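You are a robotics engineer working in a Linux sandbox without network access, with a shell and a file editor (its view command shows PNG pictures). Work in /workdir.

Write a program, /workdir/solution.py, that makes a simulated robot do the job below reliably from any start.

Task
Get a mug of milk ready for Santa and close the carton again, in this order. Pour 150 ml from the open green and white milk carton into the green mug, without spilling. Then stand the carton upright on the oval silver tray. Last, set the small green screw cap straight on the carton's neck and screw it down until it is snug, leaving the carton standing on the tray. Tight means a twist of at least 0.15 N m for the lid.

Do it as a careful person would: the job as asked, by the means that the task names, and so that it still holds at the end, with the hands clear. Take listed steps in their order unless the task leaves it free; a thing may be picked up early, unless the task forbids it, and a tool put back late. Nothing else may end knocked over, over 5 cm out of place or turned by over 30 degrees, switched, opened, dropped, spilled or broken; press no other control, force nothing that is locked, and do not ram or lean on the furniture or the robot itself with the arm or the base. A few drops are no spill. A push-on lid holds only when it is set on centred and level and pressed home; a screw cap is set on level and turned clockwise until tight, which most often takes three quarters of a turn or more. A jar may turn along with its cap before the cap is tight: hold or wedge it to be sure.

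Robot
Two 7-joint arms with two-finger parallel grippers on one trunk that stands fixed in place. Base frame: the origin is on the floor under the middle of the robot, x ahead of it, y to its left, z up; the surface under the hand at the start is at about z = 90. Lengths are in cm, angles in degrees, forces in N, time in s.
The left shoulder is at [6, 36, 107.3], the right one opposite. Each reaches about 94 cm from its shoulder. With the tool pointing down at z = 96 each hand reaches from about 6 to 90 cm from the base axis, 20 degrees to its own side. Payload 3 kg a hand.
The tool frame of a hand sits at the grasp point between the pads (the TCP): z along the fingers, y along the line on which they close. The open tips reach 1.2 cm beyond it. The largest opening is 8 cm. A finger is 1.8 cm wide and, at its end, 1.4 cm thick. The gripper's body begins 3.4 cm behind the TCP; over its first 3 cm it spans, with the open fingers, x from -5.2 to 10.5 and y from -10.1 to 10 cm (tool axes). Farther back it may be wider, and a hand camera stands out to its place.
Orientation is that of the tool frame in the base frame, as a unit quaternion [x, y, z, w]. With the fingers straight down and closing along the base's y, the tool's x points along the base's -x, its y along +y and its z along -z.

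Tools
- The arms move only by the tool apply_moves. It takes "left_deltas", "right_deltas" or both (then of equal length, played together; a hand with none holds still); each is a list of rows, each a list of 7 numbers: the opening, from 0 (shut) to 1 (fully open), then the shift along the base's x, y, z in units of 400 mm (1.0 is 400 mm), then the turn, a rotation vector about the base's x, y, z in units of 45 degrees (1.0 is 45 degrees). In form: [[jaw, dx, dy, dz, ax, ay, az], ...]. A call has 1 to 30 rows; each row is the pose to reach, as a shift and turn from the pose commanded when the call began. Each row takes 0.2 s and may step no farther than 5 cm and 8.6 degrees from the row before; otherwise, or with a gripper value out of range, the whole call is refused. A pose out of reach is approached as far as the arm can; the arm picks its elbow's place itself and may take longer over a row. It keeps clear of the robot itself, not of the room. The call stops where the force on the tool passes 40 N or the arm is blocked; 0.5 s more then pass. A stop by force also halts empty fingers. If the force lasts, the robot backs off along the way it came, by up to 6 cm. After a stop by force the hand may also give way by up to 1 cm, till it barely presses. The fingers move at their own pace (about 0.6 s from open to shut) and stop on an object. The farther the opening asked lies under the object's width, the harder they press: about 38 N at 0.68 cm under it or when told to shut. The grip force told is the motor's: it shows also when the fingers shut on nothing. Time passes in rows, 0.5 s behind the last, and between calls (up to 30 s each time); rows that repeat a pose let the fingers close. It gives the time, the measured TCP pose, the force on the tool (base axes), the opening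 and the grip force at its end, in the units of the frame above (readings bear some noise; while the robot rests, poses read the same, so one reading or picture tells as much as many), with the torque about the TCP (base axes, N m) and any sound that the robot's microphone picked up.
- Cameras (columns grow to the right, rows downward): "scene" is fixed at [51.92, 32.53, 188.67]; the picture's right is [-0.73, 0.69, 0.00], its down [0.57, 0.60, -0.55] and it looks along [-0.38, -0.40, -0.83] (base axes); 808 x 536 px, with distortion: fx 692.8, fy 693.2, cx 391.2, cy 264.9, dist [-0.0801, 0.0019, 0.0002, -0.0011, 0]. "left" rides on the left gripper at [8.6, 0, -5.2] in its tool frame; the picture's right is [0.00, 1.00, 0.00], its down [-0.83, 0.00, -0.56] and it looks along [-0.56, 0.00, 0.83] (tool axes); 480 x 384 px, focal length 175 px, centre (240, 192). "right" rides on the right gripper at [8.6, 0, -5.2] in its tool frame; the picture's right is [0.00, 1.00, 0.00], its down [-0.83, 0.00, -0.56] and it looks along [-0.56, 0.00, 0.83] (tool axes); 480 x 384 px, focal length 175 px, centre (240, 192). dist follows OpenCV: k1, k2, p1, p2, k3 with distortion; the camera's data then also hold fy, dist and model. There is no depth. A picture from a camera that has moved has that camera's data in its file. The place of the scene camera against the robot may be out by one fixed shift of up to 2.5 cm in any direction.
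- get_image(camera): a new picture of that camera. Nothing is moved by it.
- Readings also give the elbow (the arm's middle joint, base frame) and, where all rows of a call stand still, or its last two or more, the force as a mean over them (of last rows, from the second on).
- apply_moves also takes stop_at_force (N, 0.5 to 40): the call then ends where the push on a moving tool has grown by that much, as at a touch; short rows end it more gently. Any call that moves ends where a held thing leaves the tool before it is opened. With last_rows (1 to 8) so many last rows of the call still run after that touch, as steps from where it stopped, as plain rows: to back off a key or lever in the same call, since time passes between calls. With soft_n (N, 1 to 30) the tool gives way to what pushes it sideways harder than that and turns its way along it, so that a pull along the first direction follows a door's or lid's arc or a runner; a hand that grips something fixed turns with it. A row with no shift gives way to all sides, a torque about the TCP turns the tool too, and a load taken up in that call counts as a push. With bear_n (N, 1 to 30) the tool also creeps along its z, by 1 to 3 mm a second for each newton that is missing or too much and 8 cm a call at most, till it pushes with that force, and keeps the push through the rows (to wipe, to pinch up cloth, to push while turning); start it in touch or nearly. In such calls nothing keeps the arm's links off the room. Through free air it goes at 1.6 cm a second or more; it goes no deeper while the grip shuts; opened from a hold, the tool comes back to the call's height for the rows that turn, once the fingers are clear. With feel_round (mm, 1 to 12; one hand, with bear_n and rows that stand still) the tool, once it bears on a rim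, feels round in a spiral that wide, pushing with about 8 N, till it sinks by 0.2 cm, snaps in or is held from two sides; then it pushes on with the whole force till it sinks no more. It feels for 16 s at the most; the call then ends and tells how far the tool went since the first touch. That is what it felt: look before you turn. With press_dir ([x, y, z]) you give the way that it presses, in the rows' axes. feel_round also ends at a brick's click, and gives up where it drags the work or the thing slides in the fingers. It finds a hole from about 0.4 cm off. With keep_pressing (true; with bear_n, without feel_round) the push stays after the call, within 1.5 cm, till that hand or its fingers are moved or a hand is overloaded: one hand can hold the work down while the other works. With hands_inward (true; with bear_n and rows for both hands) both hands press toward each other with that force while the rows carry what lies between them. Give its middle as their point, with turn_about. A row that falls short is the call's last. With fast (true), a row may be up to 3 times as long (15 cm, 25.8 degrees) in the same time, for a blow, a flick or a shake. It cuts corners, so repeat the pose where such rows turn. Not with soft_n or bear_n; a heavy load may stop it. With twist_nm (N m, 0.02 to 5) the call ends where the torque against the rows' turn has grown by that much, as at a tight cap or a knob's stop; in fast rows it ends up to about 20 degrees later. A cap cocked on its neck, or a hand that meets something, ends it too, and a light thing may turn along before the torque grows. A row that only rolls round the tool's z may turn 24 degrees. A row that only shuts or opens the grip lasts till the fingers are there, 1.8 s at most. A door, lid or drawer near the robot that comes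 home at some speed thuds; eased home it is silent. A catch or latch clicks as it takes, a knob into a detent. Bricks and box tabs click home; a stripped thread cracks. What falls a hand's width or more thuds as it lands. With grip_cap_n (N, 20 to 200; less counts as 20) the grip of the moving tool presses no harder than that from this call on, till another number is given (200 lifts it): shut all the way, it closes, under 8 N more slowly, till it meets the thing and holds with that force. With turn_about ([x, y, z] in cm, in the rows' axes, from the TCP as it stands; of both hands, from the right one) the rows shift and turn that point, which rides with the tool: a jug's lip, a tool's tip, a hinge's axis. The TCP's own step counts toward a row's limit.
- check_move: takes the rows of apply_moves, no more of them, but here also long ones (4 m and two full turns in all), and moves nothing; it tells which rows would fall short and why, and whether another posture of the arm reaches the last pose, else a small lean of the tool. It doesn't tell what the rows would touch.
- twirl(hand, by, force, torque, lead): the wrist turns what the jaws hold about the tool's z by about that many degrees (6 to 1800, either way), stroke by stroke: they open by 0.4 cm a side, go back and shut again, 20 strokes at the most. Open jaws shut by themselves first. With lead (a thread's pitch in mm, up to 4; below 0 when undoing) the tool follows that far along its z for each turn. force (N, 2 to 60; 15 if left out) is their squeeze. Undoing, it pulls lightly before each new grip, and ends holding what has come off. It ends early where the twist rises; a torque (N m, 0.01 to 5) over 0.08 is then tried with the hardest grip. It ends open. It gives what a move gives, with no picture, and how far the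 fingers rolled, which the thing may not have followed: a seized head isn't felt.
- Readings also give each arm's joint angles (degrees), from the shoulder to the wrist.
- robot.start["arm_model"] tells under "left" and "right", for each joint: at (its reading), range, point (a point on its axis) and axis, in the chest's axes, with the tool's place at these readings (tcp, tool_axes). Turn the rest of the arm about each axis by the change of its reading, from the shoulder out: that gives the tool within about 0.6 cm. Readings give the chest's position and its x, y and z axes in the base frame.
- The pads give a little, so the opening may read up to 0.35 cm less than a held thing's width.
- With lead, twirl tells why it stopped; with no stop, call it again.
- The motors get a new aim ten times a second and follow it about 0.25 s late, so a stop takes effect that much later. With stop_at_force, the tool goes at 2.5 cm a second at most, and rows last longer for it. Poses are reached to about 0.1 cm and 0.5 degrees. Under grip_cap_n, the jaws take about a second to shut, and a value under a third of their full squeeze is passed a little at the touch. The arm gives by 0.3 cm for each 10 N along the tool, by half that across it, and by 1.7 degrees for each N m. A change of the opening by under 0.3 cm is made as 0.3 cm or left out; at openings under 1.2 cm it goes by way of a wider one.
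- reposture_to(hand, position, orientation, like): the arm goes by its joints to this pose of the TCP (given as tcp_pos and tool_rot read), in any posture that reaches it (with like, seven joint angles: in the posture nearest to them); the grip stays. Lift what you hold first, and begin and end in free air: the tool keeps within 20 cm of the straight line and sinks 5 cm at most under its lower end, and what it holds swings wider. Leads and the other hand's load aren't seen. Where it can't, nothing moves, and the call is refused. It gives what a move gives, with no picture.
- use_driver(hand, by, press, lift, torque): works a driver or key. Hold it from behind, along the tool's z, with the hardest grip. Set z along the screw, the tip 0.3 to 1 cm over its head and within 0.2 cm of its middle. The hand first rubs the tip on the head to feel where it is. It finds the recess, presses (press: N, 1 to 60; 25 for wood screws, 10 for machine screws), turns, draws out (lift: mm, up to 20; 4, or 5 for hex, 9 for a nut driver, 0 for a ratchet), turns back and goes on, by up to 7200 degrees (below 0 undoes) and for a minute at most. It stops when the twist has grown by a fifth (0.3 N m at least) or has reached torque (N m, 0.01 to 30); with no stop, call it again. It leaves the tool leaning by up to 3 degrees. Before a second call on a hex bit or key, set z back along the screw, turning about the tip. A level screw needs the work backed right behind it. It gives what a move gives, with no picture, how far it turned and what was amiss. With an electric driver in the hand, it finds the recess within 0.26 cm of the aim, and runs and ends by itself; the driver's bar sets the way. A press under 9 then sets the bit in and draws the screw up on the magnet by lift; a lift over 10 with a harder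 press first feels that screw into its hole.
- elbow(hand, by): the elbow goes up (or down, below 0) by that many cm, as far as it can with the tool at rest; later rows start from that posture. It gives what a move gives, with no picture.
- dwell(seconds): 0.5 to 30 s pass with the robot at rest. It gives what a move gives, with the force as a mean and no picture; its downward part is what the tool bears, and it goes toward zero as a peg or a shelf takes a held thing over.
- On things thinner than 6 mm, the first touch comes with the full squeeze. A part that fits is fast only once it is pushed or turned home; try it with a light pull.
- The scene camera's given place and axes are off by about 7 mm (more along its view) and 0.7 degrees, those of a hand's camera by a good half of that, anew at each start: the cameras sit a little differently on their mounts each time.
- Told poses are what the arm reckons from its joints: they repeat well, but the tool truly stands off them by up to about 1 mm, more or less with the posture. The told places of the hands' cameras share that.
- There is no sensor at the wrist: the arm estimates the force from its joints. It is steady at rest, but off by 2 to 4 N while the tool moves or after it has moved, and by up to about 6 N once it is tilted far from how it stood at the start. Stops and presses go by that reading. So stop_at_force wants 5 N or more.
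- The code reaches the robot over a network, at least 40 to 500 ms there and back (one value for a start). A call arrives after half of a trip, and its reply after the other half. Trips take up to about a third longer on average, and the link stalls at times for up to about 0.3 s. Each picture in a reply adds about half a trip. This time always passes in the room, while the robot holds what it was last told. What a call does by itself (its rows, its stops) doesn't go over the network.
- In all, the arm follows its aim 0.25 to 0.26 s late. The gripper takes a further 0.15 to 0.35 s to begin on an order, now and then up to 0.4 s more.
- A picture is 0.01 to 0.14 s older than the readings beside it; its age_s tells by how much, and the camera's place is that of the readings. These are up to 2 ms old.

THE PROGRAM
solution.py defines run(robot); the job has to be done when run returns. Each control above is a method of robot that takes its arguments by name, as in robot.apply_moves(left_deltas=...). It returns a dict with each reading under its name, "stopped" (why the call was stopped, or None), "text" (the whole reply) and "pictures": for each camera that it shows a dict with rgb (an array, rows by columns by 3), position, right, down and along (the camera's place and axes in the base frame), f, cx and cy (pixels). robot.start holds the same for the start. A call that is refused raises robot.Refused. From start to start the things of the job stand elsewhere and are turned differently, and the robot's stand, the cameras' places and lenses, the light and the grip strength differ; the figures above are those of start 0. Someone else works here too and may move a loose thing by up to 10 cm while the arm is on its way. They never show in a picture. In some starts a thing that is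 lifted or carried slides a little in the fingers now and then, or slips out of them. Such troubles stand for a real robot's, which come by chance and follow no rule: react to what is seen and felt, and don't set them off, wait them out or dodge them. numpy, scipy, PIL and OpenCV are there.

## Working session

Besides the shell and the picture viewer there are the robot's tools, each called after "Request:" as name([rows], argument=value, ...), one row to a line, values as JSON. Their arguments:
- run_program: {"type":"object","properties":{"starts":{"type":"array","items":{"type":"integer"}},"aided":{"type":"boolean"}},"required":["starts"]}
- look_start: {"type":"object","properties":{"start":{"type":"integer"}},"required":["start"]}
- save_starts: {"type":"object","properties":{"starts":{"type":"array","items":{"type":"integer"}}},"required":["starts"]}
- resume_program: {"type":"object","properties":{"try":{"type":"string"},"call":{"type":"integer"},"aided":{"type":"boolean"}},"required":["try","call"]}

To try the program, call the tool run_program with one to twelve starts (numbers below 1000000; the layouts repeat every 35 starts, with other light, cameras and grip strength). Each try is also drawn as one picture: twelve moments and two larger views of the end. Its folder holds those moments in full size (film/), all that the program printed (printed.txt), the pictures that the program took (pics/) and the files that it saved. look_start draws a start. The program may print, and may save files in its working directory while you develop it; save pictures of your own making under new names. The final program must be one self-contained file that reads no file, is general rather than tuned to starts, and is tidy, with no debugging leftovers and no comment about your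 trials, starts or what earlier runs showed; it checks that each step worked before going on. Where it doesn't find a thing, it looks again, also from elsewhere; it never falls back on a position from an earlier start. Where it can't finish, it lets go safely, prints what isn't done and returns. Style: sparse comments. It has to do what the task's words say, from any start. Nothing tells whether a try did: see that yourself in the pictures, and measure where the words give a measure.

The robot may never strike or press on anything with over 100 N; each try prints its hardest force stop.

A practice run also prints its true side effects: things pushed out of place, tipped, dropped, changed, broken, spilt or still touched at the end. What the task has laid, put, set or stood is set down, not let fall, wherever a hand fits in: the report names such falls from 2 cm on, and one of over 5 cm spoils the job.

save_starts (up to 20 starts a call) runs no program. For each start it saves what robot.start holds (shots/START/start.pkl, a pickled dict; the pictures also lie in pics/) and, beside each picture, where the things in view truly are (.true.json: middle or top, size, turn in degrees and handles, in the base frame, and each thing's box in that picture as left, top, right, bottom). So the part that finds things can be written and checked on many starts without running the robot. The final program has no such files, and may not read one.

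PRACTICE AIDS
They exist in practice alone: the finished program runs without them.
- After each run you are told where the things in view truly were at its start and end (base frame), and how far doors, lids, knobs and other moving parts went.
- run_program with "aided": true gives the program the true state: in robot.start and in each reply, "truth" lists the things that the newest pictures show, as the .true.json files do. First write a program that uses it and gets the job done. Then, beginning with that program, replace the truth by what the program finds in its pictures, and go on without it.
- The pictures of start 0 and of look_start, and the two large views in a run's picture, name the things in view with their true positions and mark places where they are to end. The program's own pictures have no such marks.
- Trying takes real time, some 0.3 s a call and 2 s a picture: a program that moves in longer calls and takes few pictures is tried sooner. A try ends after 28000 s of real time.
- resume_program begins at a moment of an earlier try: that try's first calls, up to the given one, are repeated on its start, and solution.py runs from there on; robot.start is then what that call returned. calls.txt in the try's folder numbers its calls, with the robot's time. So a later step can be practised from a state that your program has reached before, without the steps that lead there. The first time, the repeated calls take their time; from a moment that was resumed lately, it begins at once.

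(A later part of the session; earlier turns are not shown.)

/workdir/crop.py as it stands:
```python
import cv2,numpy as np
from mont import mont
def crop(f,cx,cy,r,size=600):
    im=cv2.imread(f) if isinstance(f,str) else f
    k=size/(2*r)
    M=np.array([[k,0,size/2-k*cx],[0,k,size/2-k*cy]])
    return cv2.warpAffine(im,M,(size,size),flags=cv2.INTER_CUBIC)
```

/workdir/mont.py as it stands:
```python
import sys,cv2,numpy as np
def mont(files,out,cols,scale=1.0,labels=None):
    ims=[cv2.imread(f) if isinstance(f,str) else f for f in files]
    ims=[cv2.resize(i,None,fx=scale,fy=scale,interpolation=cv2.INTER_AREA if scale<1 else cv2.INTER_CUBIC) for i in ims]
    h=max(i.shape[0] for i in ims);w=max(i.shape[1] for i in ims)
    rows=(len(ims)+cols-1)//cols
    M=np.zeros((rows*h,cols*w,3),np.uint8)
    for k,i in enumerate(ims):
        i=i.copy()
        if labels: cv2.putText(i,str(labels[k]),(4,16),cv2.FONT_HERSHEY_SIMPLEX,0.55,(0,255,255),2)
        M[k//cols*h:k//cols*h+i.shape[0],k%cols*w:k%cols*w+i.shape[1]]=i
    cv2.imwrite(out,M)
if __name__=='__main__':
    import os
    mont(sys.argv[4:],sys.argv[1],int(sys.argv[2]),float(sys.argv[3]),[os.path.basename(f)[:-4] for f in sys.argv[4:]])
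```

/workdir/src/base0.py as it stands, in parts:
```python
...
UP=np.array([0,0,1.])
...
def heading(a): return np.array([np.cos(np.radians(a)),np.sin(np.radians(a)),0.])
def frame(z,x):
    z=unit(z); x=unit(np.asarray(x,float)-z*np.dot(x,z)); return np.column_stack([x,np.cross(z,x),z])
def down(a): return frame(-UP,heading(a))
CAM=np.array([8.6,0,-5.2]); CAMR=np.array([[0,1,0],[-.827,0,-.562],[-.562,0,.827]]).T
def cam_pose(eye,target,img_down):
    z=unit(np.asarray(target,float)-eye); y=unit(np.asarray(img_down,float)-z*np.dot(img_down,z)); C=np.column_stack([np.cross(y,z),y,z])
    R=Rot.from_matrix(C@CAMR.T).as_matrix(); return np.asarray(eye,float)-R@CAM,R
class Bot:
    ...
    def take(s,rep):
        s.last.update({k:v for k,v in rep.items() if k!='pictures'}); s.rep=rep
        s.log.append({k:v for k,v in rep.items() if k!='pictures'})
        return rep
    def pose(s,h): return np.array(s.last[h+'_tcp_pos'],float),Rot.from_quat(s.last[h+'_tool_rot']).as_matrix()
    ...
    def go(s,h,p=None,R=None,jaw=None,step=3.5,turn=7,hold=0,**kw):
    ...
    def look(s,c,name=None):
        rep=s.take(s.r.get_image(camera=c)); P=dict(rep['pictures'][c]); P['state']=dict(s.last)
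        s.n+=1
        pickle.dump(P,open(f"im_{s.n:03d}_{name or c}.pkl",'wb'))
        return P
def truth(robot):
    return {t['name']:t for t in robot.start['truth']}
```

```bash
cd /workdir; grep -E "^go|mean|^\[-?[0-9]" runs/005_start13/printed.txt | cut -c1-230 | head -50; python3 -c "
from mont import mont
import glob
f=sorted(glob.glob('runs/005_start13/pics/*left.png'))[1:]+sorted(glob.glob('runs/005_start13/pics/*right.png'))[1:]
mont(f[:8]+f[-4:],'v/a.png',4,1,[x[-12:] for x in f[:8]+f[-4:]])
"
```

```text
go left t=2.5 err [-0.05  0.08  0.03] [-0.2  0.1  0.1] q [ 34.7 -19.7  13.7 112.6   4.7  86.5  99.5] F [-0.2, -0.3, -0.2] T [0.1, -0.18, -0.02] w 8.0 0.0 stop None pics [] 2.0s
go left t=5.9 err [ 0.02 -0.03  0.01] [ 0.1 -0.5  0.2] q [ 38.7 -10.3 -15.  136.7  79.1  99.4  52.3] F [0.0, -1.3, -0.3] T [-0.04, -0.09, 0.33] w 8.0 0.0 stop None pics [] 2.5s
go right t=8.7 err [ 0.03  0.03 -0.04] [-0.2 -0.1  0. ] q [  2.  -42.   11.  121.9   7.2  99.5  11.4] F [-0.7, -1.3, -0.4] T [0.19, 0.06, -0.01] w 8.0 0.1 stop None pics [] 1.9s
go left t=10.2 err [-0.01  0.02 -0.05] [-0.2  0.5 -0. ] q [ 39.8   3.1 -12.3 140.3  82.   96.8  36. ] F [0.6, -0.8, 0.7] T [0.05, -0.03, 0.27] w 8.0 0.0 stop None pics [] 1.2s
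go left t=12.4 err [-0.06  0.01  0.  ] [0. 0. 0.] q [ 44.2   1.9  -7.2 141.7  89.3  90.7  36.5] F [0.2, -0.8, -0.7] T [0.13, 0.08, 0.2] w 8.0 0.1 stop None pics [] 1.6s
left_mean force: [0.85, -0.19, -0.1]
right_mean force: [-0.41, -0.64, -0.73]
go left t=17.7 err [0.03 0.02 0.01] [-0.   0.   0.2] q [ 44.1   1.9  -7.2 141.7  89.3  90.8  36.4] F [1.2, -0.6, 0.2] T [0.11, -0.01, 0.24] w 6.66 36.9 stop None pics [] 2.5s
go left t=19.6 err [-0.03 -0.    0.01] [ 0.  -0.  -0.2] q [ 43.9  -3.3  -6.8 141.6  89.   90.2  41.7] F [-0.3, -2.1, -5.9] T [0.0, -0.06, 0.11] w 6.66 37.2 stop None pics [] 2.4s
left_mean force: [-1.25, -2.69, -6.58]
right_mean force: [-0.46, -0.61, -0.69]
go left t=24.1 err [0.07 0.04 0.06] [-0.  -0.5 -0.1] q [ 48.1 -12.9 -10.5 139.   87.9  88.6  53.3] F [-1.0, -1.0, -6.2] T [-0.03, -0.01, 0.18] w 6.66 37.2 stop None pics [] 2.5s
go left t=26.5 err [-0.01 -0.06 -0.09] [-0.2  0.1 -0.2] q [ 32.8 -24.5 -22.7 149.6  80.8  87.2  53.8] F [-2.2, -1.8, -4.7] T [0.0, -0.17, 0.45] w 6.66 36.8 stop None pics [] 3.7s
go left t=28.1 err [ 1.02 -0.17  5.94] [1.2 6.5 0.6] q [ 32.7 -22.2 -23.5 152.1  81.5  87.2  35.6] F [-2.0, -0.9, -4.4] T [0.25, -0.08, 0.6] w 6.66 37.2 stop stopped in row 5 (left hand): the force on the tool passed its limit at 
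go left t=30.2 err [0.01 0.07 0.05] [-0.   0.1 -0.1] q [ 33.9  -8.7 -25.7 150.7  82.5  91.   -2.5] F [-1.1, 0.2, -4.7] T [0.01, 0.11, 0.54] w 6.66 37.1 stop None pics [] 4.0s
go right t=32.6 err [-0.02  0.01  0.01] [ 0.1 -0.1 -0.2] q [ -1.9 -59.   37.  131.9  31.4  99.3  65.3] F [-1.6, -0.6, -1.2] T [0.22, -0.06, 0.07] w 8.0 0.0 stop None pics [] 4.1s
go right t=36.0 err [ 0.19 -0.09  0.66] [-3.3 -0.6  7.5] q [-16.  -98.8  38.7 159.   72.5  99.  119. ] F [-2.0, -1.6, 1.1] T [0.21, -0.12, 0.04] w 8.0 0.1 stop None pics [] 5.2s
go right t=37.3 err [-3.46 -6.69 14.78] [-3.4 -0.6  7.6] q [-15.7 -98.9  40.4 159.7  74.   98.2 118.8] F [-1.6, -1.3, 1.0] T [0.12, -0.05, 0.05] w 8.0 0.1 stop None pics [] 1.6s
go left t=40.8 err [-0.05 -0.02  0.  ] [ 0.1 -0.1  0. ] q [ 34.   -4.8 -25.6 149.1  83.3  92.  -14.8] F [-1.1, -2.8, -4.9] T [0.09, 0.14, 0.42] w 6.67 36.8 stop None pics [] 3.9s
[-1.03, -2.79, -4.97] [0.08, 0.15, 0.41] None
go left t=45.8 err [ 0.07 -0.05  0.  ] [ 0.1 -0.1 -0.1] q [ 34.   -2.6 -25.6 148.2  83.8  92.7 -21. ] F [-0.4, -0.9, -1.6] T [0.34, 0.01, 0.48] w 6.67 36.6 stop None pics [] 2.7s
[-0.23, -0.53, -2.4] [0.22, 0.08, 0.44] None
go left t=50.6 err [ 0.01 -0.01  0.02] [-0.2  0.4  0.3] q [ 33.8  -0.6 -25.6 147.9  84.6  93.5 -27.2] F [-0.3, -1.4, -5.4] T [0.08, 0.34, 0.5] w 6.67 36.6 stop None pics [] 2.3s
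[-0.71, -1.99, -4.35] [0.18, 0.21, 0.41] None
go left t=55.3 err [ 0.08 -0.    0.43] [-0.1  0.7 -0.2] q [ 33.7   0.9 -25.5 147.   84.3  94.2 -31.4] F [-0.4, -1.3, 10.0] T [0.27, 0.45, 0.43] w 6.66 37.2 stop None pics [] 2.3s
[-0.17, -1.38, 9.66] [0.29, 0.44, 0.43] None
go left t=60.2 err [-0.11  0.02 -0.46] [ 0.2 -0.3  0.2] q [ 33.6   2.4 -25.3 147.1  84.8  94.  -37.8] F [-0.3, -0.5, -5.3] T [0.19, 0.27, 0.44] w 6.66 37.2 stop None pics [] 3.0s
[-0.17, -2.17, -4.96] [0.22, 0.29, 0.25] None
go left t=64.9 err [ 0.01  0.   -0.04] [-0.1  0.2  0.2] q [ 33.5   2.  -25.2 146.7  84.9  94.3 -39.6] F [-2.4, -1.3, -5.4] T [0.01, 0.3, 0.39] w 6.67 37.1 stop None pics [] 2.2s
[-2.35, -1.31, -5.41] [0.04, 0.29, 0.36] None
go left t=69.5 err [-0.02  0.03  0.01] [-0.  -0.2 -0.3] q [ 33.4   1.8 -25.1 146.5  84.5  94.4 -42.6] F [-0.5, -1.4, -4.3] T [0.13, 0.22, 0.23] w 6.67 36.8 stop None pics [] 2.0s
[-0.52, -1.45, -4.49] [0.09, 0.22, 0.25] None
go left t=73.8 err [-0.01 -0.01  0.07] [ 0.2 -0.3  0.4] q [ 33.4   1.  -25.  146.8  84.7  93.4 -44.1] F [1.8, -1.7, -6.2] T [-0.02, 0.2, 0.05] w 6.67 37.1 stop None pics [] 1.5s
[1.72, -1.77, -6.27] [-0.03, 0.19, 0.07] None
go left t=78.1 err [ 0.01 -0.01 -0.03] [-0.2  0.1 -0. ] q [ 33.3   1.5 -25.1 146.4  84.7  94.3 -46. ] F [-0.7, -1.7, -5.8] T [0.08, 0.1, 0.28] w 6.67 36.7 stop None pics [] 2.0s
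[-0.8, -1.46, -5.88] [0.06, 0.11, 0.3] None
```

View /workdir/runs/005_start13/film.png

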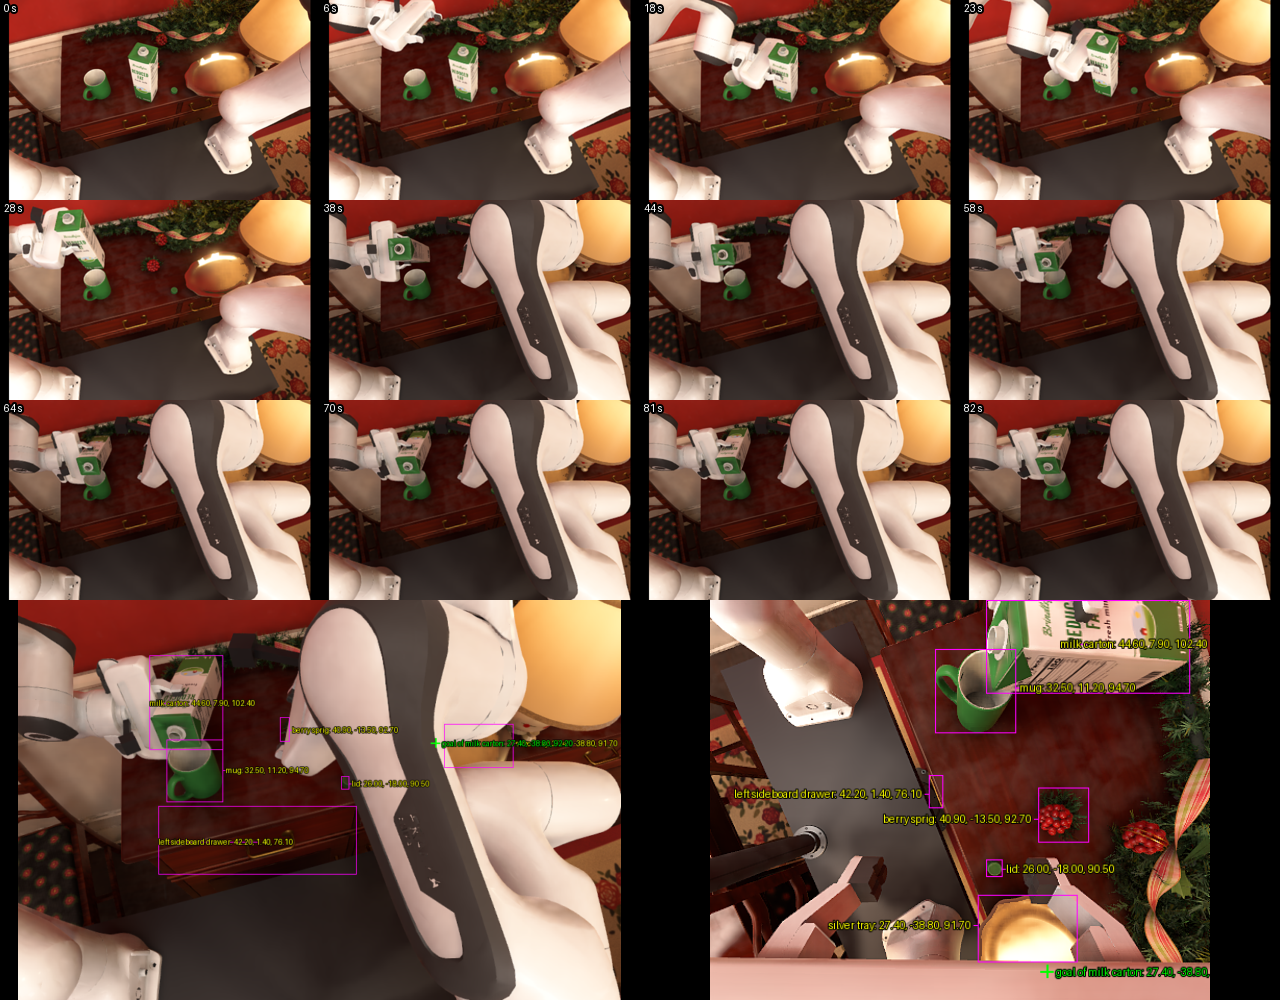

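View /workdir/v/a.png

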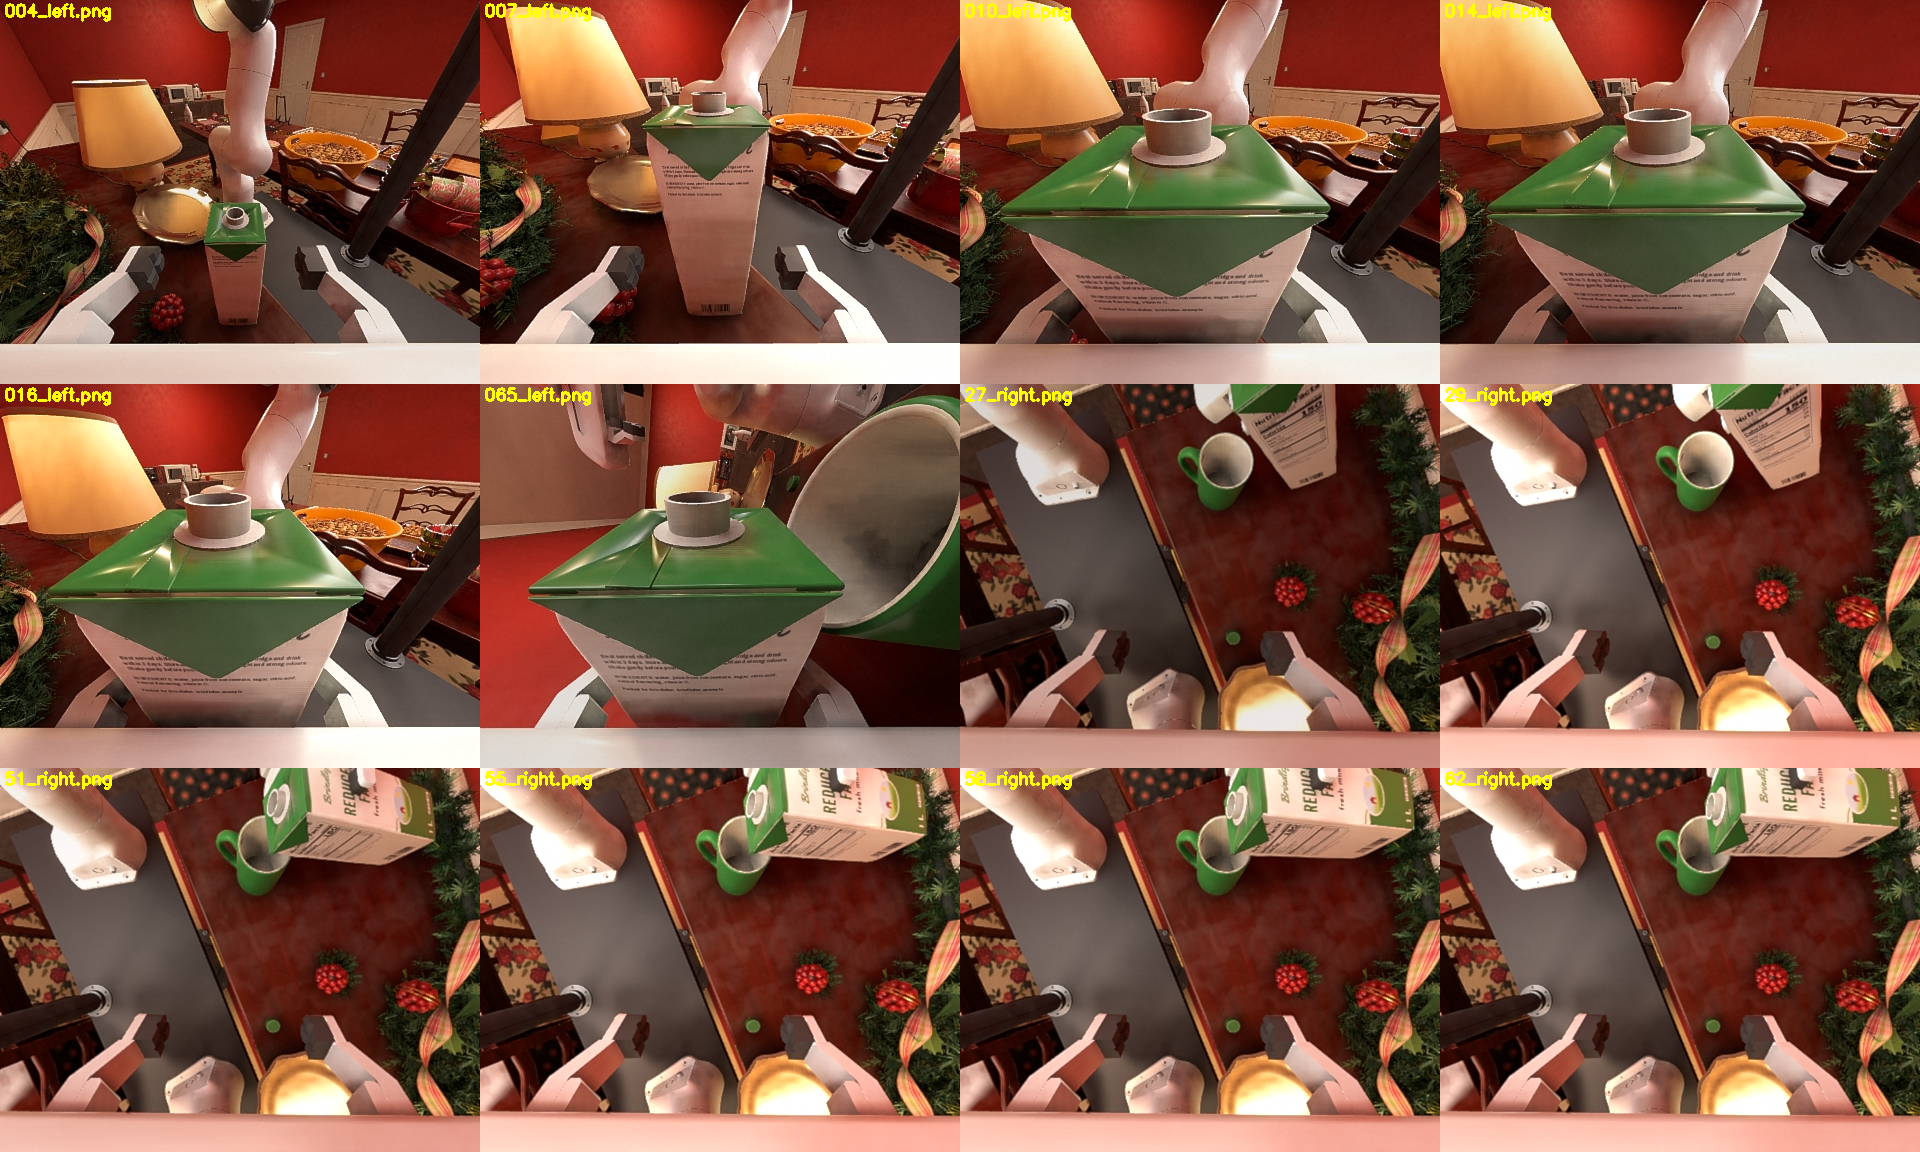

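```bash
cd /workdir; grep -E "^(5|6|7)[0-9] " runs/005_start13/printed.txt | sed 's/.*milk carton//' ; grep stopped runs/005_start13/printed.txt; python3 -c "
from crop import *
import glob,pickle
d='runs/005_start13/'
for f in sorted(glob.glob(d+'im*right.pkl')):
    P=pickle.load(open(f,'rb')); print(f,P['state']['left_tcp_pos'],P['state']['left_contact_force'],P['state']['left_torque'])
print(glob.glob(d+'pics/*scene.png'), glob.glob(d+'film/*'))
f=sorted(glob.glob(d+'pics/*right.png'))
mont([crop(f[k],340,100,130,640) for k in (3,4,5,6)]+[crop(sorted(glob.glob(d+'pics/*scene.png'))[-1],180,170,170,640),crop(sorted(glob.glob(d+'film/*'))[1],200,100,130,640)],'v/a.png',3)
"
```

```text
', 'centre': [42.6, 8.4, 103.1], 'size': [6.9, 6.9, 23.3], 'yaw': -104.0, 'tilt': 50, 'foot_top_z': [93.0, 113.3]}]
', 'centre': [43.2, 8.2, 102.5], 'size': [6.9, 6.9, 23.3], 'yaw': -105.0, 'tilt': 55, 'foot_top_z': [93.0, 112.0]}]
', 'centre': [43.7, 8.2, 101.8], 'size': [6.9, 6.9, 23.3], 'yaw': -104.0, 'tilt': 60, 'foot_top_z': [93.0, 110.7]}]
', 'centre': [44.0, 8.1, 101.6], 'size': [6.9, 6.9, 23.3], 'yaw': -105.0, 'tilt': 63, 'foot_top_z': [93.3, 110.0]}]
', 'centre': [44.1, 8.0, 100.7], 'size': [6.9, 6.9, 23.3], 'yaw': -104.0, 'tilt': 69, 'foot_top_z': [93.2, 108.2]}]
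', 'centre': [44.4, 8.0, 101.4], 'size': [6.9, 6.9, 23.3], 'yaw': -104.0, 'tilt': 71, 'foot_top_z': [94.3, 108.6]}]
', 'centre': [44.5, 7.9, 101.9], 'size': [6.9, 6.9, 23.3], 'yaw': -105.0, 'tilt': 74, 'foot_top_z': [95.3, 108.4]}]
', 'centre': [44.6, 8.0, 102.2], 'size': [6.9, 6.9, 23.3], 'yaw': -104.0, 'tilt': 76, 'foot_top_z': [96.0, 108.4]}]
', 'centre': [44.6, 7.9, 102.4], 'size': [6.9, 6.9, 23.3], 'yaw': -105.0, 'tilt': 78, 'foot_top_z': [96.5, 108.2]}]
go left t=28.1 err [ 1.02 -0.17  5.94] [1.2 6.5 0.6] q [ 32.7 -22.2 -23.5 152.1  81.5  87.2  35.6] F [-2.0, -0.9, -4.4] T [0.25, -0.08, 0.6] w 6.66 37.2 stop stopped in row 5 (left hand): the force on the tool passed its limit at 50 N (the readings are from after the stop); the commanded pose is now the measured one pics [] 3.1s
runs/005_start13/im_006_right.pkl [39.14, 10.1, 107.16] [-1.5, -1.8, -3.8] [0.14, 0.13, 0.38]
runs/005_start13/im_007_right.pkl [39.15, 10.11, 107.15] [-0.3, -0.2, -5.2] [0.18, 0.12, 0.37]
runs/005_start13/im_009_right.pkl [39.9, 9.8, 105.61] [-1.1, -2.8, -4.9] [0.09, 0.14, 0.42]
runs/005_start13/im_010_right.pkl [40.36, 9.68, 104.72] [-0.4, -0.9, -1.6] [0.34, 0.01, 0.48]
runs/005_start13/im_011_right.pkl [40.59, 9.65, 103.76] [-0.3, -1.4, -5.4] [0.08, 0.34, 0.5]
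runs/005_start13/im_012_right.pkl [40.85, 9.6, 103.33] [-0.4, -1.3, 10.0] [0.27, 0.45, 0.43]
runs/005_start13/im_013_right.pkl [40.82, 9.58, 102.11] [-0.3, -0.5, -5.3] [0.19, 0.27, 0.44]
runs/005_start13/im_014_right.pkl [41.04, 9.54, 102.7] [-2.4, -1.3, -5.4] [0.01, 0.3, 0.39]
runs/005_start13/im_015_right.pkl [41.08, 9.55, 102.94] [-0.5, -1.4, -4.3] [0.13, 0.22, 0.23]
runs/005_start13/im_016_right.pkl [41.13, 9.5, 103.13] [1.8, -1.7, -6.2] [-0.02, 0.2, 0.05]
runs/005_start13/im_017_right.pkl [41.18, 9.49, 103.17] [-0.7, -1.7, -5.8] [0.08, 0.1, 0.28]
['runs/005_start13/pics/000_scene.png', 'runs/005_start13/pics/030_scene.png', 'runs/005_start13/pics/064_scene.png'] ['runs/005_start13/film/10_81s.png', 'runs/005_start13/film/01_6s.png', 'runs/005_start13/film/09_70s.png', 'runs/005_start13/film/04_28s.png', 'runs/005_start13/film/08_64s.png', 'runs/005_start13/film/00_0s.png', 'runs/005_start13/film/07_58s.png', 'runs/005_start13/film/03_23s.png', 'runs/005_start13/film/06_44s.png', 'runs/005_start13/film/02_18s.png', 'runs/005_start13/film/05_38s.png', 'runs/005_start13/film/11_82s.png']
```

View /workdir/v/a.png

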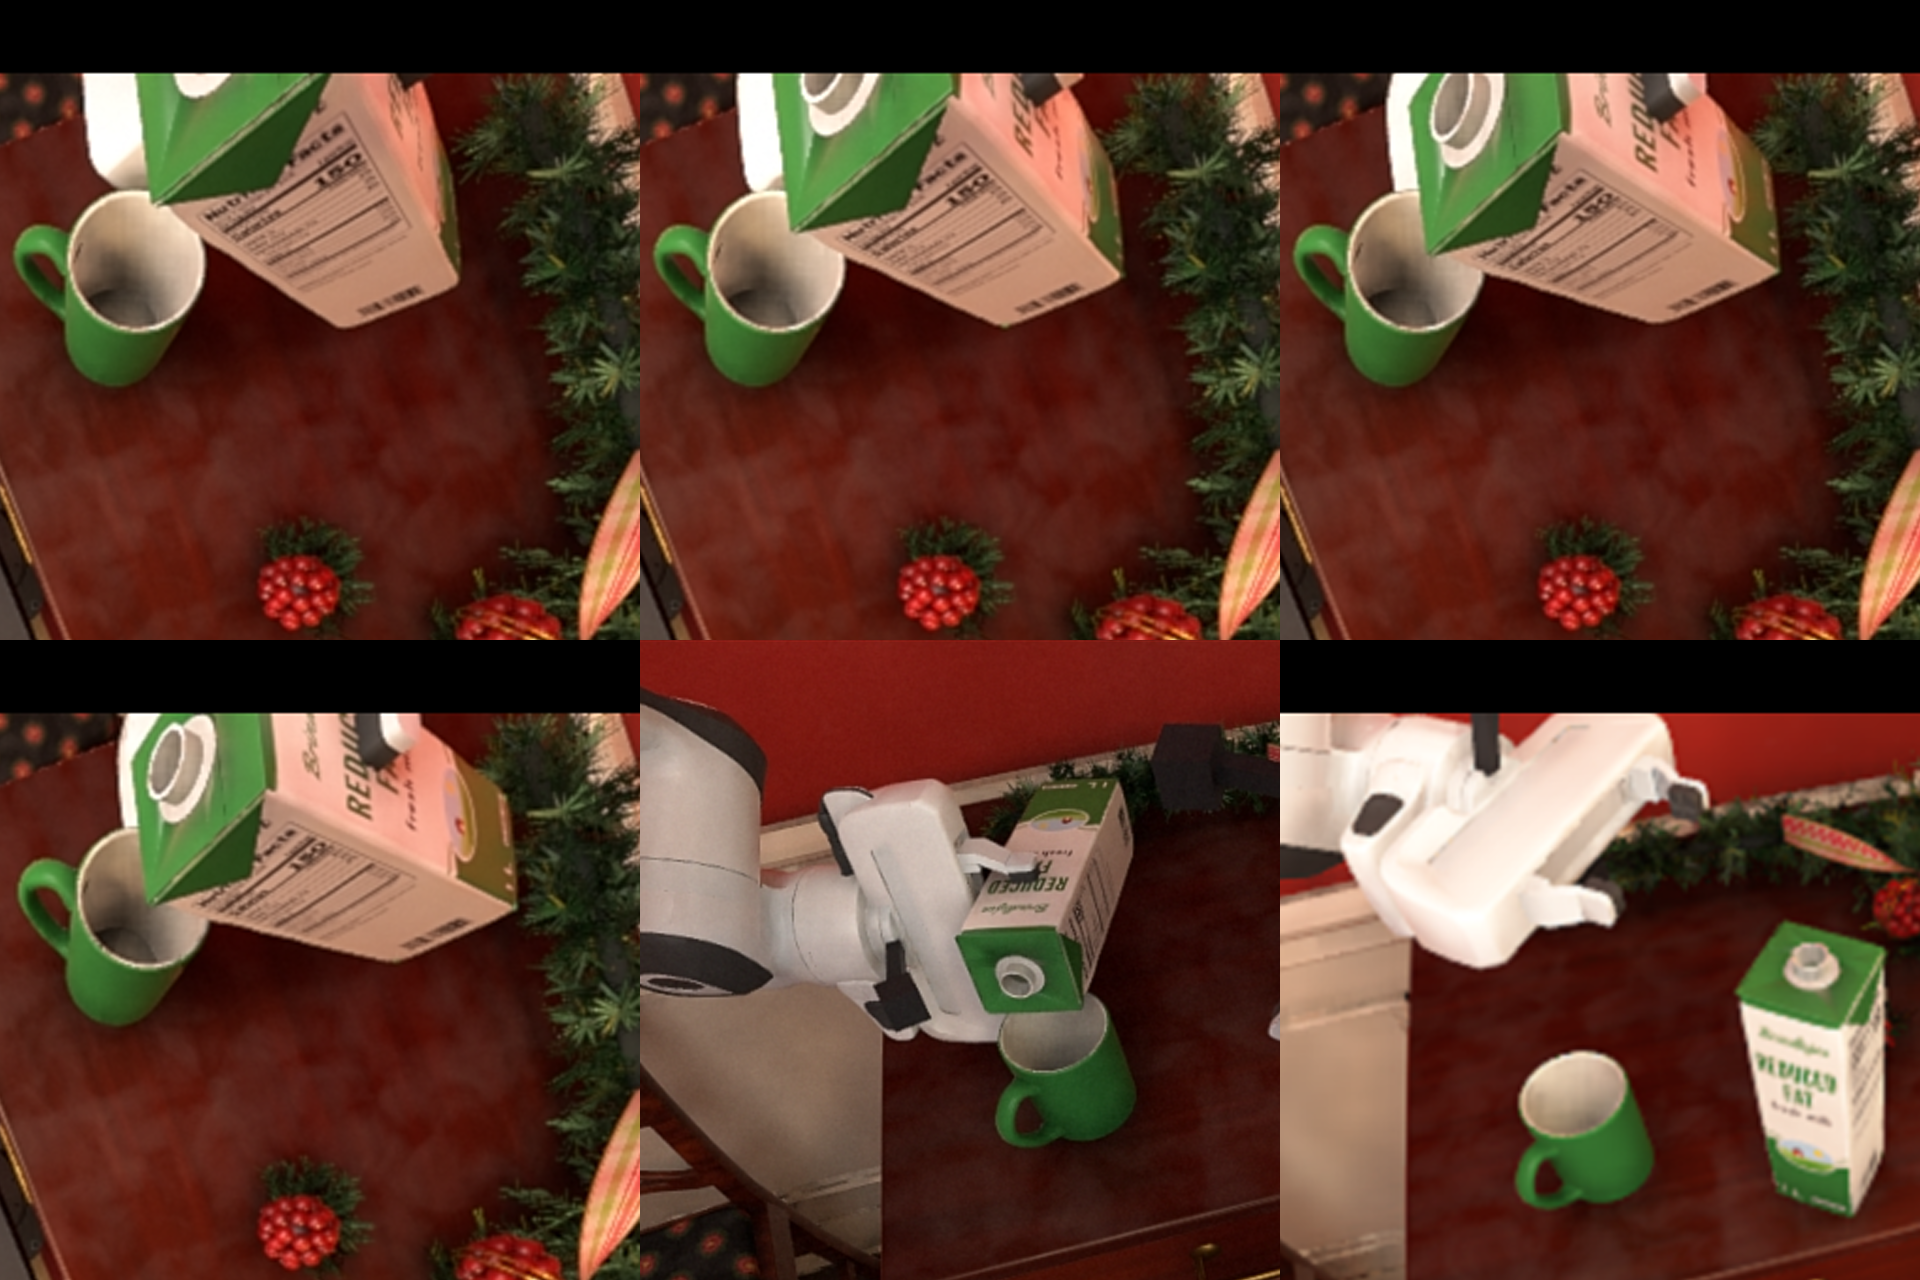

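```bash
cd /workdir; cat > src/e3.py <<'E'
def run(robot):
    np.set_printoptions(precision=2,suppress=True,linewidth=200)
    b=Bot(robot); T=truth(robot)
    m=np.array(T['mug']['centre'])*[1,1,0]
    h=-140; d=heading(h)
    b.go('left',[30,5,130],down(h))
    b.go('left',[30,5,130],frame(d,UP))
    tgt=np.array([30,5,130.])-9*d
    side=heading(h+90)
    b.go('right',[40,-28,140],down(150))
    b.go('right',*cam_pose(tgt+28*side+0*UP,tgt-6*UP,-UP*1.0) if 0 else (np.array([44,-12,132.]),down(-40+360)),turn=6) if 0 else None
    b.go('right',[48,-14,135],down(240)); b.go('right',[48,-8,130],down(310)); b.look('right')
    b.go('right',[50,-8,123],frame(-UP+heading(130)*.3,heading(310))); b.look('right'); b.look('scene')
    b.go('right',[40,-30,140],down(240))
    # underside against the mug rim
    n=heading(h+90)
    for along,lat in ((5,9),(3,0),(6,-9),(14,0),(22,0)):
        p=m+along*d+lat*n
        b.go('left',p+112*UP)
        b.go('left',p+100*UP,step=.3,stop_at_force=6); print('TOUCH',along,lat,b.pose('left')[0][2]-99.5, b.last['left_torque'])
        b.go('left',p+112*UP)
E
cat src/base0.py src/e3.py > solution.py
```

```text
(no output)
```

Request:
run_program(starts=[28], aided=true)

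```text
start 28: the program ran to its end; ended at 68 s after 30 calls; force stops 0; side effects: none; picture: runs/006_start28/film.png
truly, at the start (base frame, cm): milk carton middle [27.7, -4.4, 101.6], turned 124.0 degrees; mug middle [32.1, 18.7, 94.7], turned 138.0 degrees; silver tray middle [27.4, -33.8, 91.7], turned -80.0 degrees; table lamp middle [29.9, -54.8, 107.5], turned -90.0 degrees; fir garland middle [58.2, -40.2, 103.3], turned -90.0 degrees; berry sprig middle [40.9, -8.5, 92.7], turned -80.0 degrees
truly, at the end (base frame, cm): milk carton middle [27.7, -4.4, 101.6], turned 124.0 degrees; mug middle [32.2, 18.6, 94.7], turned 138.0 degrees; silver tray middle [27.4, -33.8, 91.7], turned -80.0 degrees; lid middle [26.0, -13.0, 90.5], turned -90.0 degrees; berry sprig middle [40.9, -8.5, 92.7], turned -80.0 degrees; table lamp middle [29.9, -54.8, 107.5], turned -90.0 degrees
truly, parts that move: left sideboard drawer slides from 0 (shut) to 340 (open) mm: 0 at the start, 0 to 0 on the way, 0 at the end
.0 stop stopped in row 6 (left hand): the force on the tool changed by as much as was asked; the commanded pose now lies on the row's line, as far along as the tool got pics [] 1.9s
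TOUCH 3 0 5.239999999999995 [0.5, 0.11, 0.55]
go left t=37.4 err [-0.08 -0.01  0.02] [-0.1  0.  -0.1] q [ 20.3  -9.8 -16.6 143.5  52.8 119.9  36.7] F [-1.1, 2.0, 0.2] T [0.15, 0.39, 0.49] w 8.0 0.1 stop None pics [] 0.9s
go left t=38.6 err [ 0.11 -0.05 -0.02] [-0.2  0.1  0.2] q [ 14.7 -24.8 -19.4 157.3  44.6 121.6  36.8] F [-1.8, 2.2, 3.1] T [0.49, -0.05, 0.6] w 8.0 0.0 stop None pics [] 0.9s
go left t=47.3 err [0.   0.05 1.29] [ 0.1 -0.2 -0.2] q [ 16.8  -7.  -19.3 158.8  40.5 110.6  19.1] F [-4.0, 2.1, 2.9] T [0.2, 0.14, 0.69] w 8.0 0.0 stop stopped in row 18 (left hand): the force on the tool changed by as much as was asked; the commanded pose now lies on the row's line, as far along as the tool got pics [] 3.4s
TOUCH 6 -9 1.7900000000000063 [0.2, 0.14, 0.69]
go left t=48.6 err [-0.01  0.07  0.04] [0.2 0.1 0.1] q [ 13.8 -25.  -18.6 157.2  44.4 121.9  36.7] F [-2.6, 1.7, -0.2] T [0.1, 0.34, 0.45] w 8.0 0.1 stop None pics [] 1.0s
go left t=50.0 err [-0.07 -0.11 -0.01] [-0.3  0.1 -0.4] q [ 23.6 -21.9  -5.6 156.6  65.2 111.1  41. ] F [-1.8, 1.6, 2.9] T [0.31, 0.23, 0.5] w 8.0 0.0 stop None pics [] 1.4s
go left t=57.0 err [ 0.2  -0.09  3.94] [-0.1 -0.6  0.5] q [ 23.9  -9.4  -4.9 157.3  62.7 105.3  27.9] F [-1.7, 0.8, -0.2] T [-0.02, 0.45, 0.45] w 8.0 0.2 stop stopped in row 10 (left hand): the arm was blocked (hand on something outside); the commanded pose is now the measured one pics [] 2.4s
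TOUCH 14 0 4.439999999999998 [-0.02, 0.45, 0.45]
go left t=58.2 err [-0.06  0.09  0.02] [0. 0. 0.] q [ 22.9 -22.6  -5.3 157.   65.1 111.   40.7] F [-0.5, -0.4, 1.8] T [0.24, 0.03, 0.33] w 8.0 0.0 stop None pics [] 1.0s
go left t=59.4 err [-0.05 -0.06  0.  ] [-0.2  0.2 -0.3] q [ 29.3 -29.3   2.9 163.2  78.3 104.2  43.7] F [-0.5, 2.9, 3.6] T [0.51, 0.05, 0.57] w 8.0 0.0 stop None pics [] 0.9s
go left t=66.5 err [ 0.14 -0.06  3.94] [-0.4 -0.5  0.1] q [ 29.3 -14.9   4.1 163.4  76.1  99.7  28.8] F [-0.6, 3.1, 3.4] T [0.4, 0.07, 0.45] w 8.0 0.0 stop stopped in row 10 (left hand): the arm was blocked (hand on something outside); the commanded pose is now the measured one pics [] 2.2s
TOUCH 22 0 4.439999999999998 [0.4, 0.07, 0.45]
go left t=67.7 err [-0.03 -0.02  0.  ] [0.2 0.1 0. ] q [ 29.2 -29.6   3.  163.3  78.2 104.1  43.3] F [-1.3, 2.3, 1.4] T [0.17, 0.21, 0.55] w 8.0 0.0 stop None pics [] 0.9s
```

```bash
cd /workdir; cut -c1-260 runs/006_start28/printed.txt | head -16; python3 -c "
from crop import *
import glob,pickle
d='runs/006_start28/'
f=sorted(glob.glob(d+'pics/*right.png'))[1:]
mont([cv2.resize(cv2.imread(x),None,fx=1.6,fy=1.6,interpolation=cv2.INTER_CUBIC) for x in f]+[sorted(glob.glob(d+'pics/*scene.png'))[-1],sorted(glob.glob(d+'film/*'))[7]],'v/a.png',2)
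"
```

```text
go left t=2.2 err [ 0.05  0.   -0.05] [ 0.2 -0.4  0.3] q [ 27.4 -29.2  17.5 112.4   8.1  95.4  83.9] F [-0.2, -0.6, 1.4] T [-0.11, 0.0, -0.02] w 8.0 0.1 stop None pics [] 1.7s
go left t=5.4 err [ 0.01 -0.01  0.09] [-0.5  0.2 -0.2] q [ 31.5 -18.8 -11.1 130.   75.7 116.   66. ] F [-1.0, 2.1, 2.5] T [0.44, 0.19, 0.62] w 8.0 0.0 stop None pics [] 2.4s
go right t=6.9 err [-0.01  0.05 -0.04] [ 0.   0.1 -0.4] q [ -2.  -27.1   9.4  95.6   4.5 111.3  38.4] F [1.7, 0.2, -0.3] T [-0.05, 0.33, 0.17] w 8.0 0.1 stop None pics [] 1.6s
go right t=10.1 err [-0.08  0.02  0.09] [-0.1 -0.1  0.5] q [ 15.5 -10.1  10.5  88.1   1.7 101.8 -34.4] F [0.8, 0.8, -0.5] T [0.02, 0.05, 0.39] w 8.0 0.0 stop None pics [] 2.2s
go right t=12.7 err [ 0.07 -0.03 -0.06] [-0.1  0.4 -0.1] q [ 22.3  -7.5  10.2  93.3   1.5  94.4 -97.5] F [-0.4, 0.8, 1.4] T [0.04, -0.05, 0.41] w 8.0 0.1 stop None pics [] 1.8s
go right t=13.9 err [-0.03 -0.01  0.08] [ 0.2 -0.4 -0.3] q [  20.3   -5.5    5.6  101.8   16.7   87.4 -105.2] F [-0.2, 1.3, -1.3] T [-0.09, 0.06, 0.26] w 8.0 0.0 stop None pics [] 0.9s
go right t=17.7 err [ 0.07  0.06 -0.05] [0.1 0.1 0.1] q [  4.9 -27.2   3.2  96.1   1.6 111.1 -51.8] F [0.0, 0.1, -1.0] T [-0.19, -0.06, 0.22] w 8.0 0.0 stop None pics [] 2.5s
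go left t=19.5 err [-0.06  0.02 -0.06] [-0.1  0.  -0.1] q [ 27.9  -0.5 -14.3 134.1  63.2 115.9  40.1] F [-1.0, 0.3, 3.2] T [0.38, 0.19, 0.51] w 8.0 0.1 stop None pics [] 1.3s
go left t=27.5 err [ 0.01 -0.01  2.23] [ 0.2 -0.   0.2] q [ 27.5  11.2 -13.  134.4  60.8 111.3  28.2] F [-0.6, 0.7, 3.1] T [0.36, 0.23, 0.45] w 8.0 0.0 stop stopped in row 14 (left hand): the force on the tool changed by as much as was asked; the commanded pos
TOUCH 5 9 2.730000000000004 [0.36, 0.23, 0.45]
go left t=28.6 err [ 0.03 -0.02  0.06] [ 0.1 -0.  -0.1] q [ 26.6  -0.8 -12.9 134.   63.1 115.7  40.5] F [-2.3, 2.6, 1.4] T [0.32, 0.43, 0.59] w 8.0 0.0 stop None pics [] 1.4s
go left t=29.8 err [ 0.02 -0.02 -0.02] [-0.1  0.   0.3] q [ 21.   -9.6 -17.5 143.5  52.9 119.8  36.7] F [-0.4, -1.0, 2.1] T [0.39, 0.16, 0.18] w 8.0 0.1 stop None pics [] 0.8s
go left t=36.3 err [-0.04  0.03  4.74] [ 0.2 -0.1 -0.2] q [ 21.2  -0.2 -16.8 144.5  50.3 114.7  26.5] F [-1.7, 1.6, 4.4] T [0.5, 0.11, 0.55] w 8.0 0.0 stop stopped in row 6 (left hand): the force on the tool changed by as much as was asked; the commanded pose 
TOUCH 3 0 5.239999999999995 [0.5, 0.11, 0.55]
go left t=37.4 err [-0.08 -0.01  0.02] [-0.1  0.  -0.1] q [ 20.3  -9.8 -16.6 143.5  52.8 119.9  36.7] F [-1.1, 2.0, 0.2] T [0.15, 0.39, 0.49] w 8.0 0.1 stop None pics [] 0.9s
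go left t=38.6 err [ 0.11 -0.05 -0.02] [-0.2  0.1  0.2] q [ 14.7 -24.8 -19.4 157.3  44.6 121.6  36.8] F [-1.8, 2.2, 3.1] T [0.49, -0.05, 0.6] w 8.0 0.0 stop None pics [] 0.9s
```

View /workdir/v/a.png

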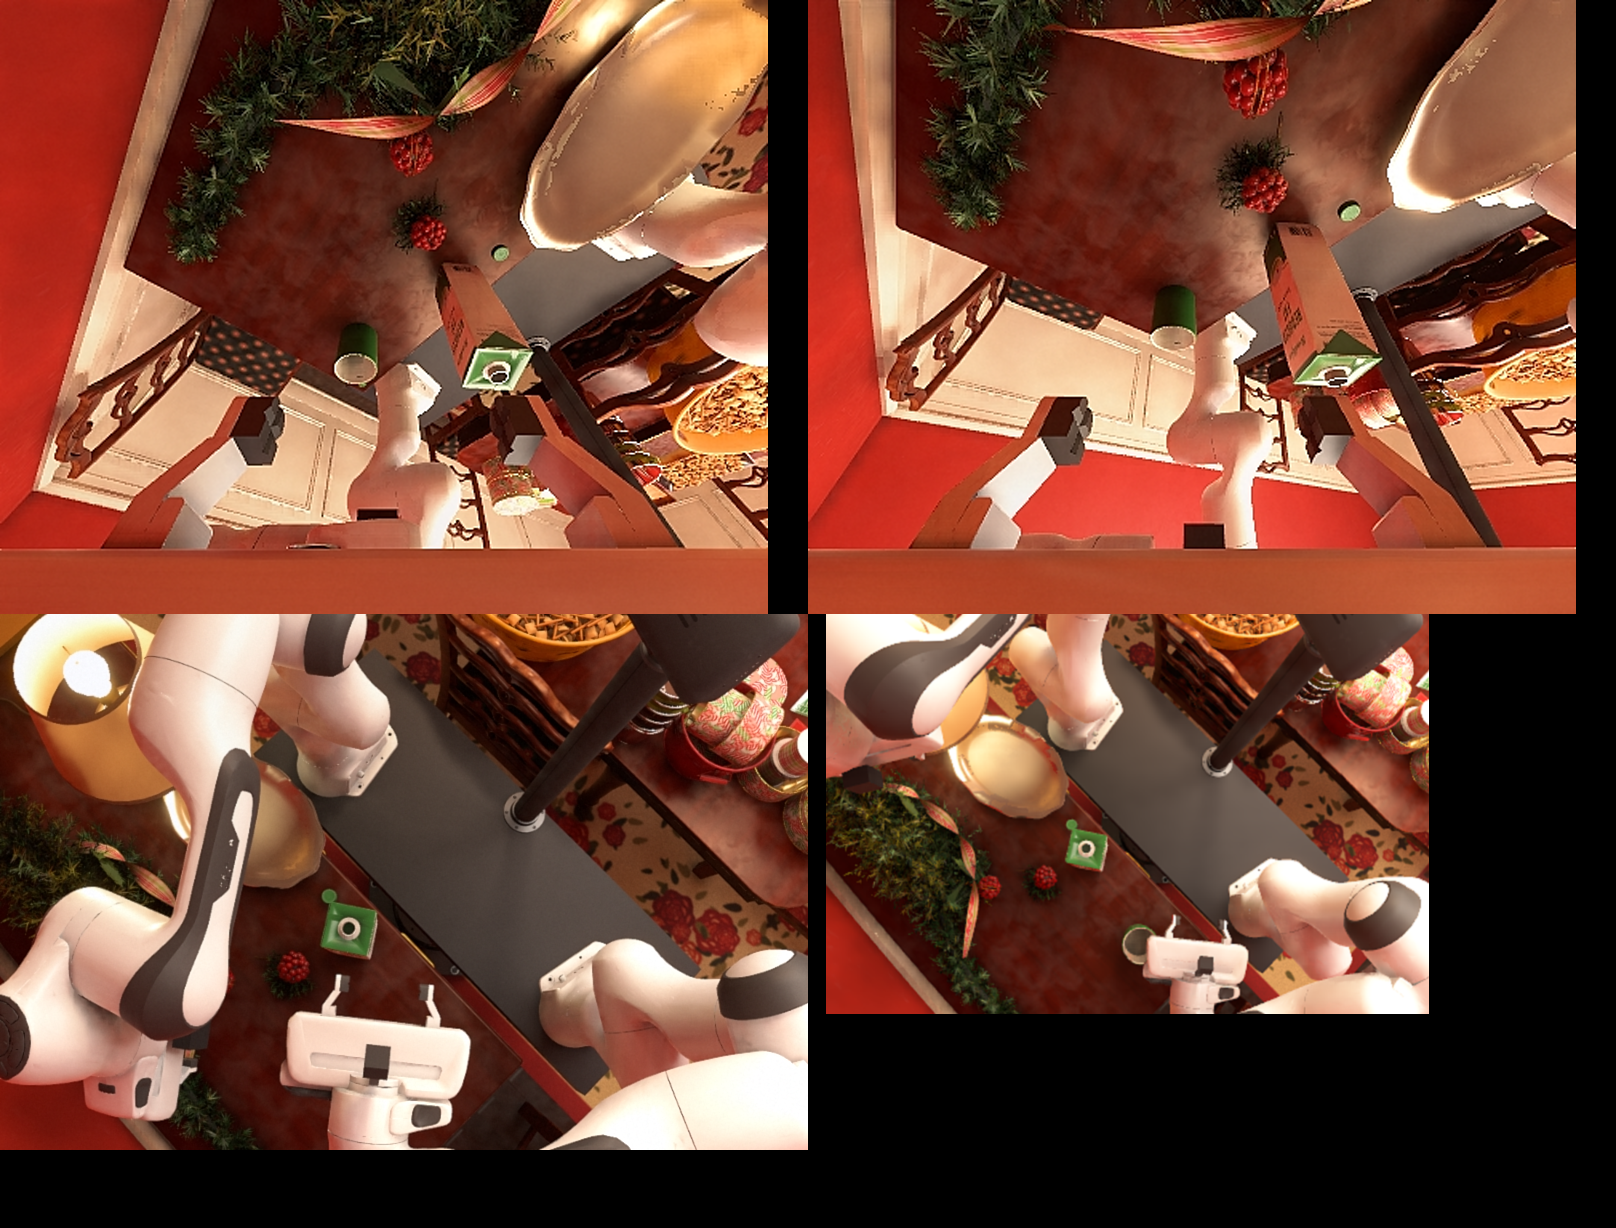

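```bash
cd /workdir; cat > src/e4.py <<'E'
def run(robot):
    np.set_printoptions(precision=2,suppress=True,linewidth=200)
    b=Bot(robot); T=truth(robot)
    c=np.array(T['milk carton']['centre'])*[1,1,0]; m=np.array(T['mug']['centre'])*[1,1,0]; t=np.array(T['silver tray']['centre'])
    h=(T['milk carton']['yaw']+170)%90-170; d=heading(h); ZG=105.5
    b.go('left',c-10*d+125*UP,down(h))
    b.go('left',c-10*d+118*UP,frame(d,UP))
    b.go('right',[38,-28,135],down(240))
    b.go('left',c-7*d+ZG*UP); b.look('left')
    b.go('left',c-0.6*d+ZG*UP,step=1.5)
    b.go('left',jaw=0,hold=4); b.look('left')
    b.go('left',c-0.6*d+(ZG+3)*UP,step=1); b.look('left')
    hp=-100; d=heading(hp); a=heading(hp-90)
    lipL=np.array([113.3-ZG,0,0.6])
    def pose(tilt):
        s,cs=np.sin(np.radians(tilt)),np.cos(np.radians(tilt))
        ax=UP*cs+a*s; lo=a*cs-UP*s; R=frame(d,ax)
        z=max(23.3*cs+2.55*s+97,103.6)
        lip=m-(1.0+max(0,60-tilt)*.15)*a-0.8*d+z*UP
        return lip-0.9*lo-R@lipL,R
    b.go('left',b.pose('left')[0]+9*UP)
    p,R=pose(0); p[2]=117.5
    b.go('left',p,R,step=2.5,turn=4)
    b.go('left',*pose(30),step=2,turn=4)
    b.go('left',*pose(55),step=2,turn=4)
    v=heading(hp+160); eye=m-8*v+109.5*UP
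    Rr=frame(v*np.sin(np.radians(20))-UP*np.cos(np.radians(20)),heading(hp+70))
    pr=eye-Rr@CAM
    b.go('right',pr-8*v+15*UP,Rr); b.look('right')
    b.go('right',pr,Rr); b.look('right'); b.look('scene')
    for tilt in (65,72,78,80,82,83,84,85,86,87,88):
        b.go('left',*pose(tilt),step=1,turn=1); b.look('right',f'right{tilt}');b.look('left',f'left{tilt}')
        r=b.take(b.r.dwell(seconds=2)); print(tilt,r['left_mean force'],r['left_torque'],[l for l in r['text'].split('\n') if not l.startswith(('left_','right_','chest','time'))])
    b.look('scene'); b.look('right')
E
cat src/base0.py src/e4.py > solution.py
```

```text
(no output)
```

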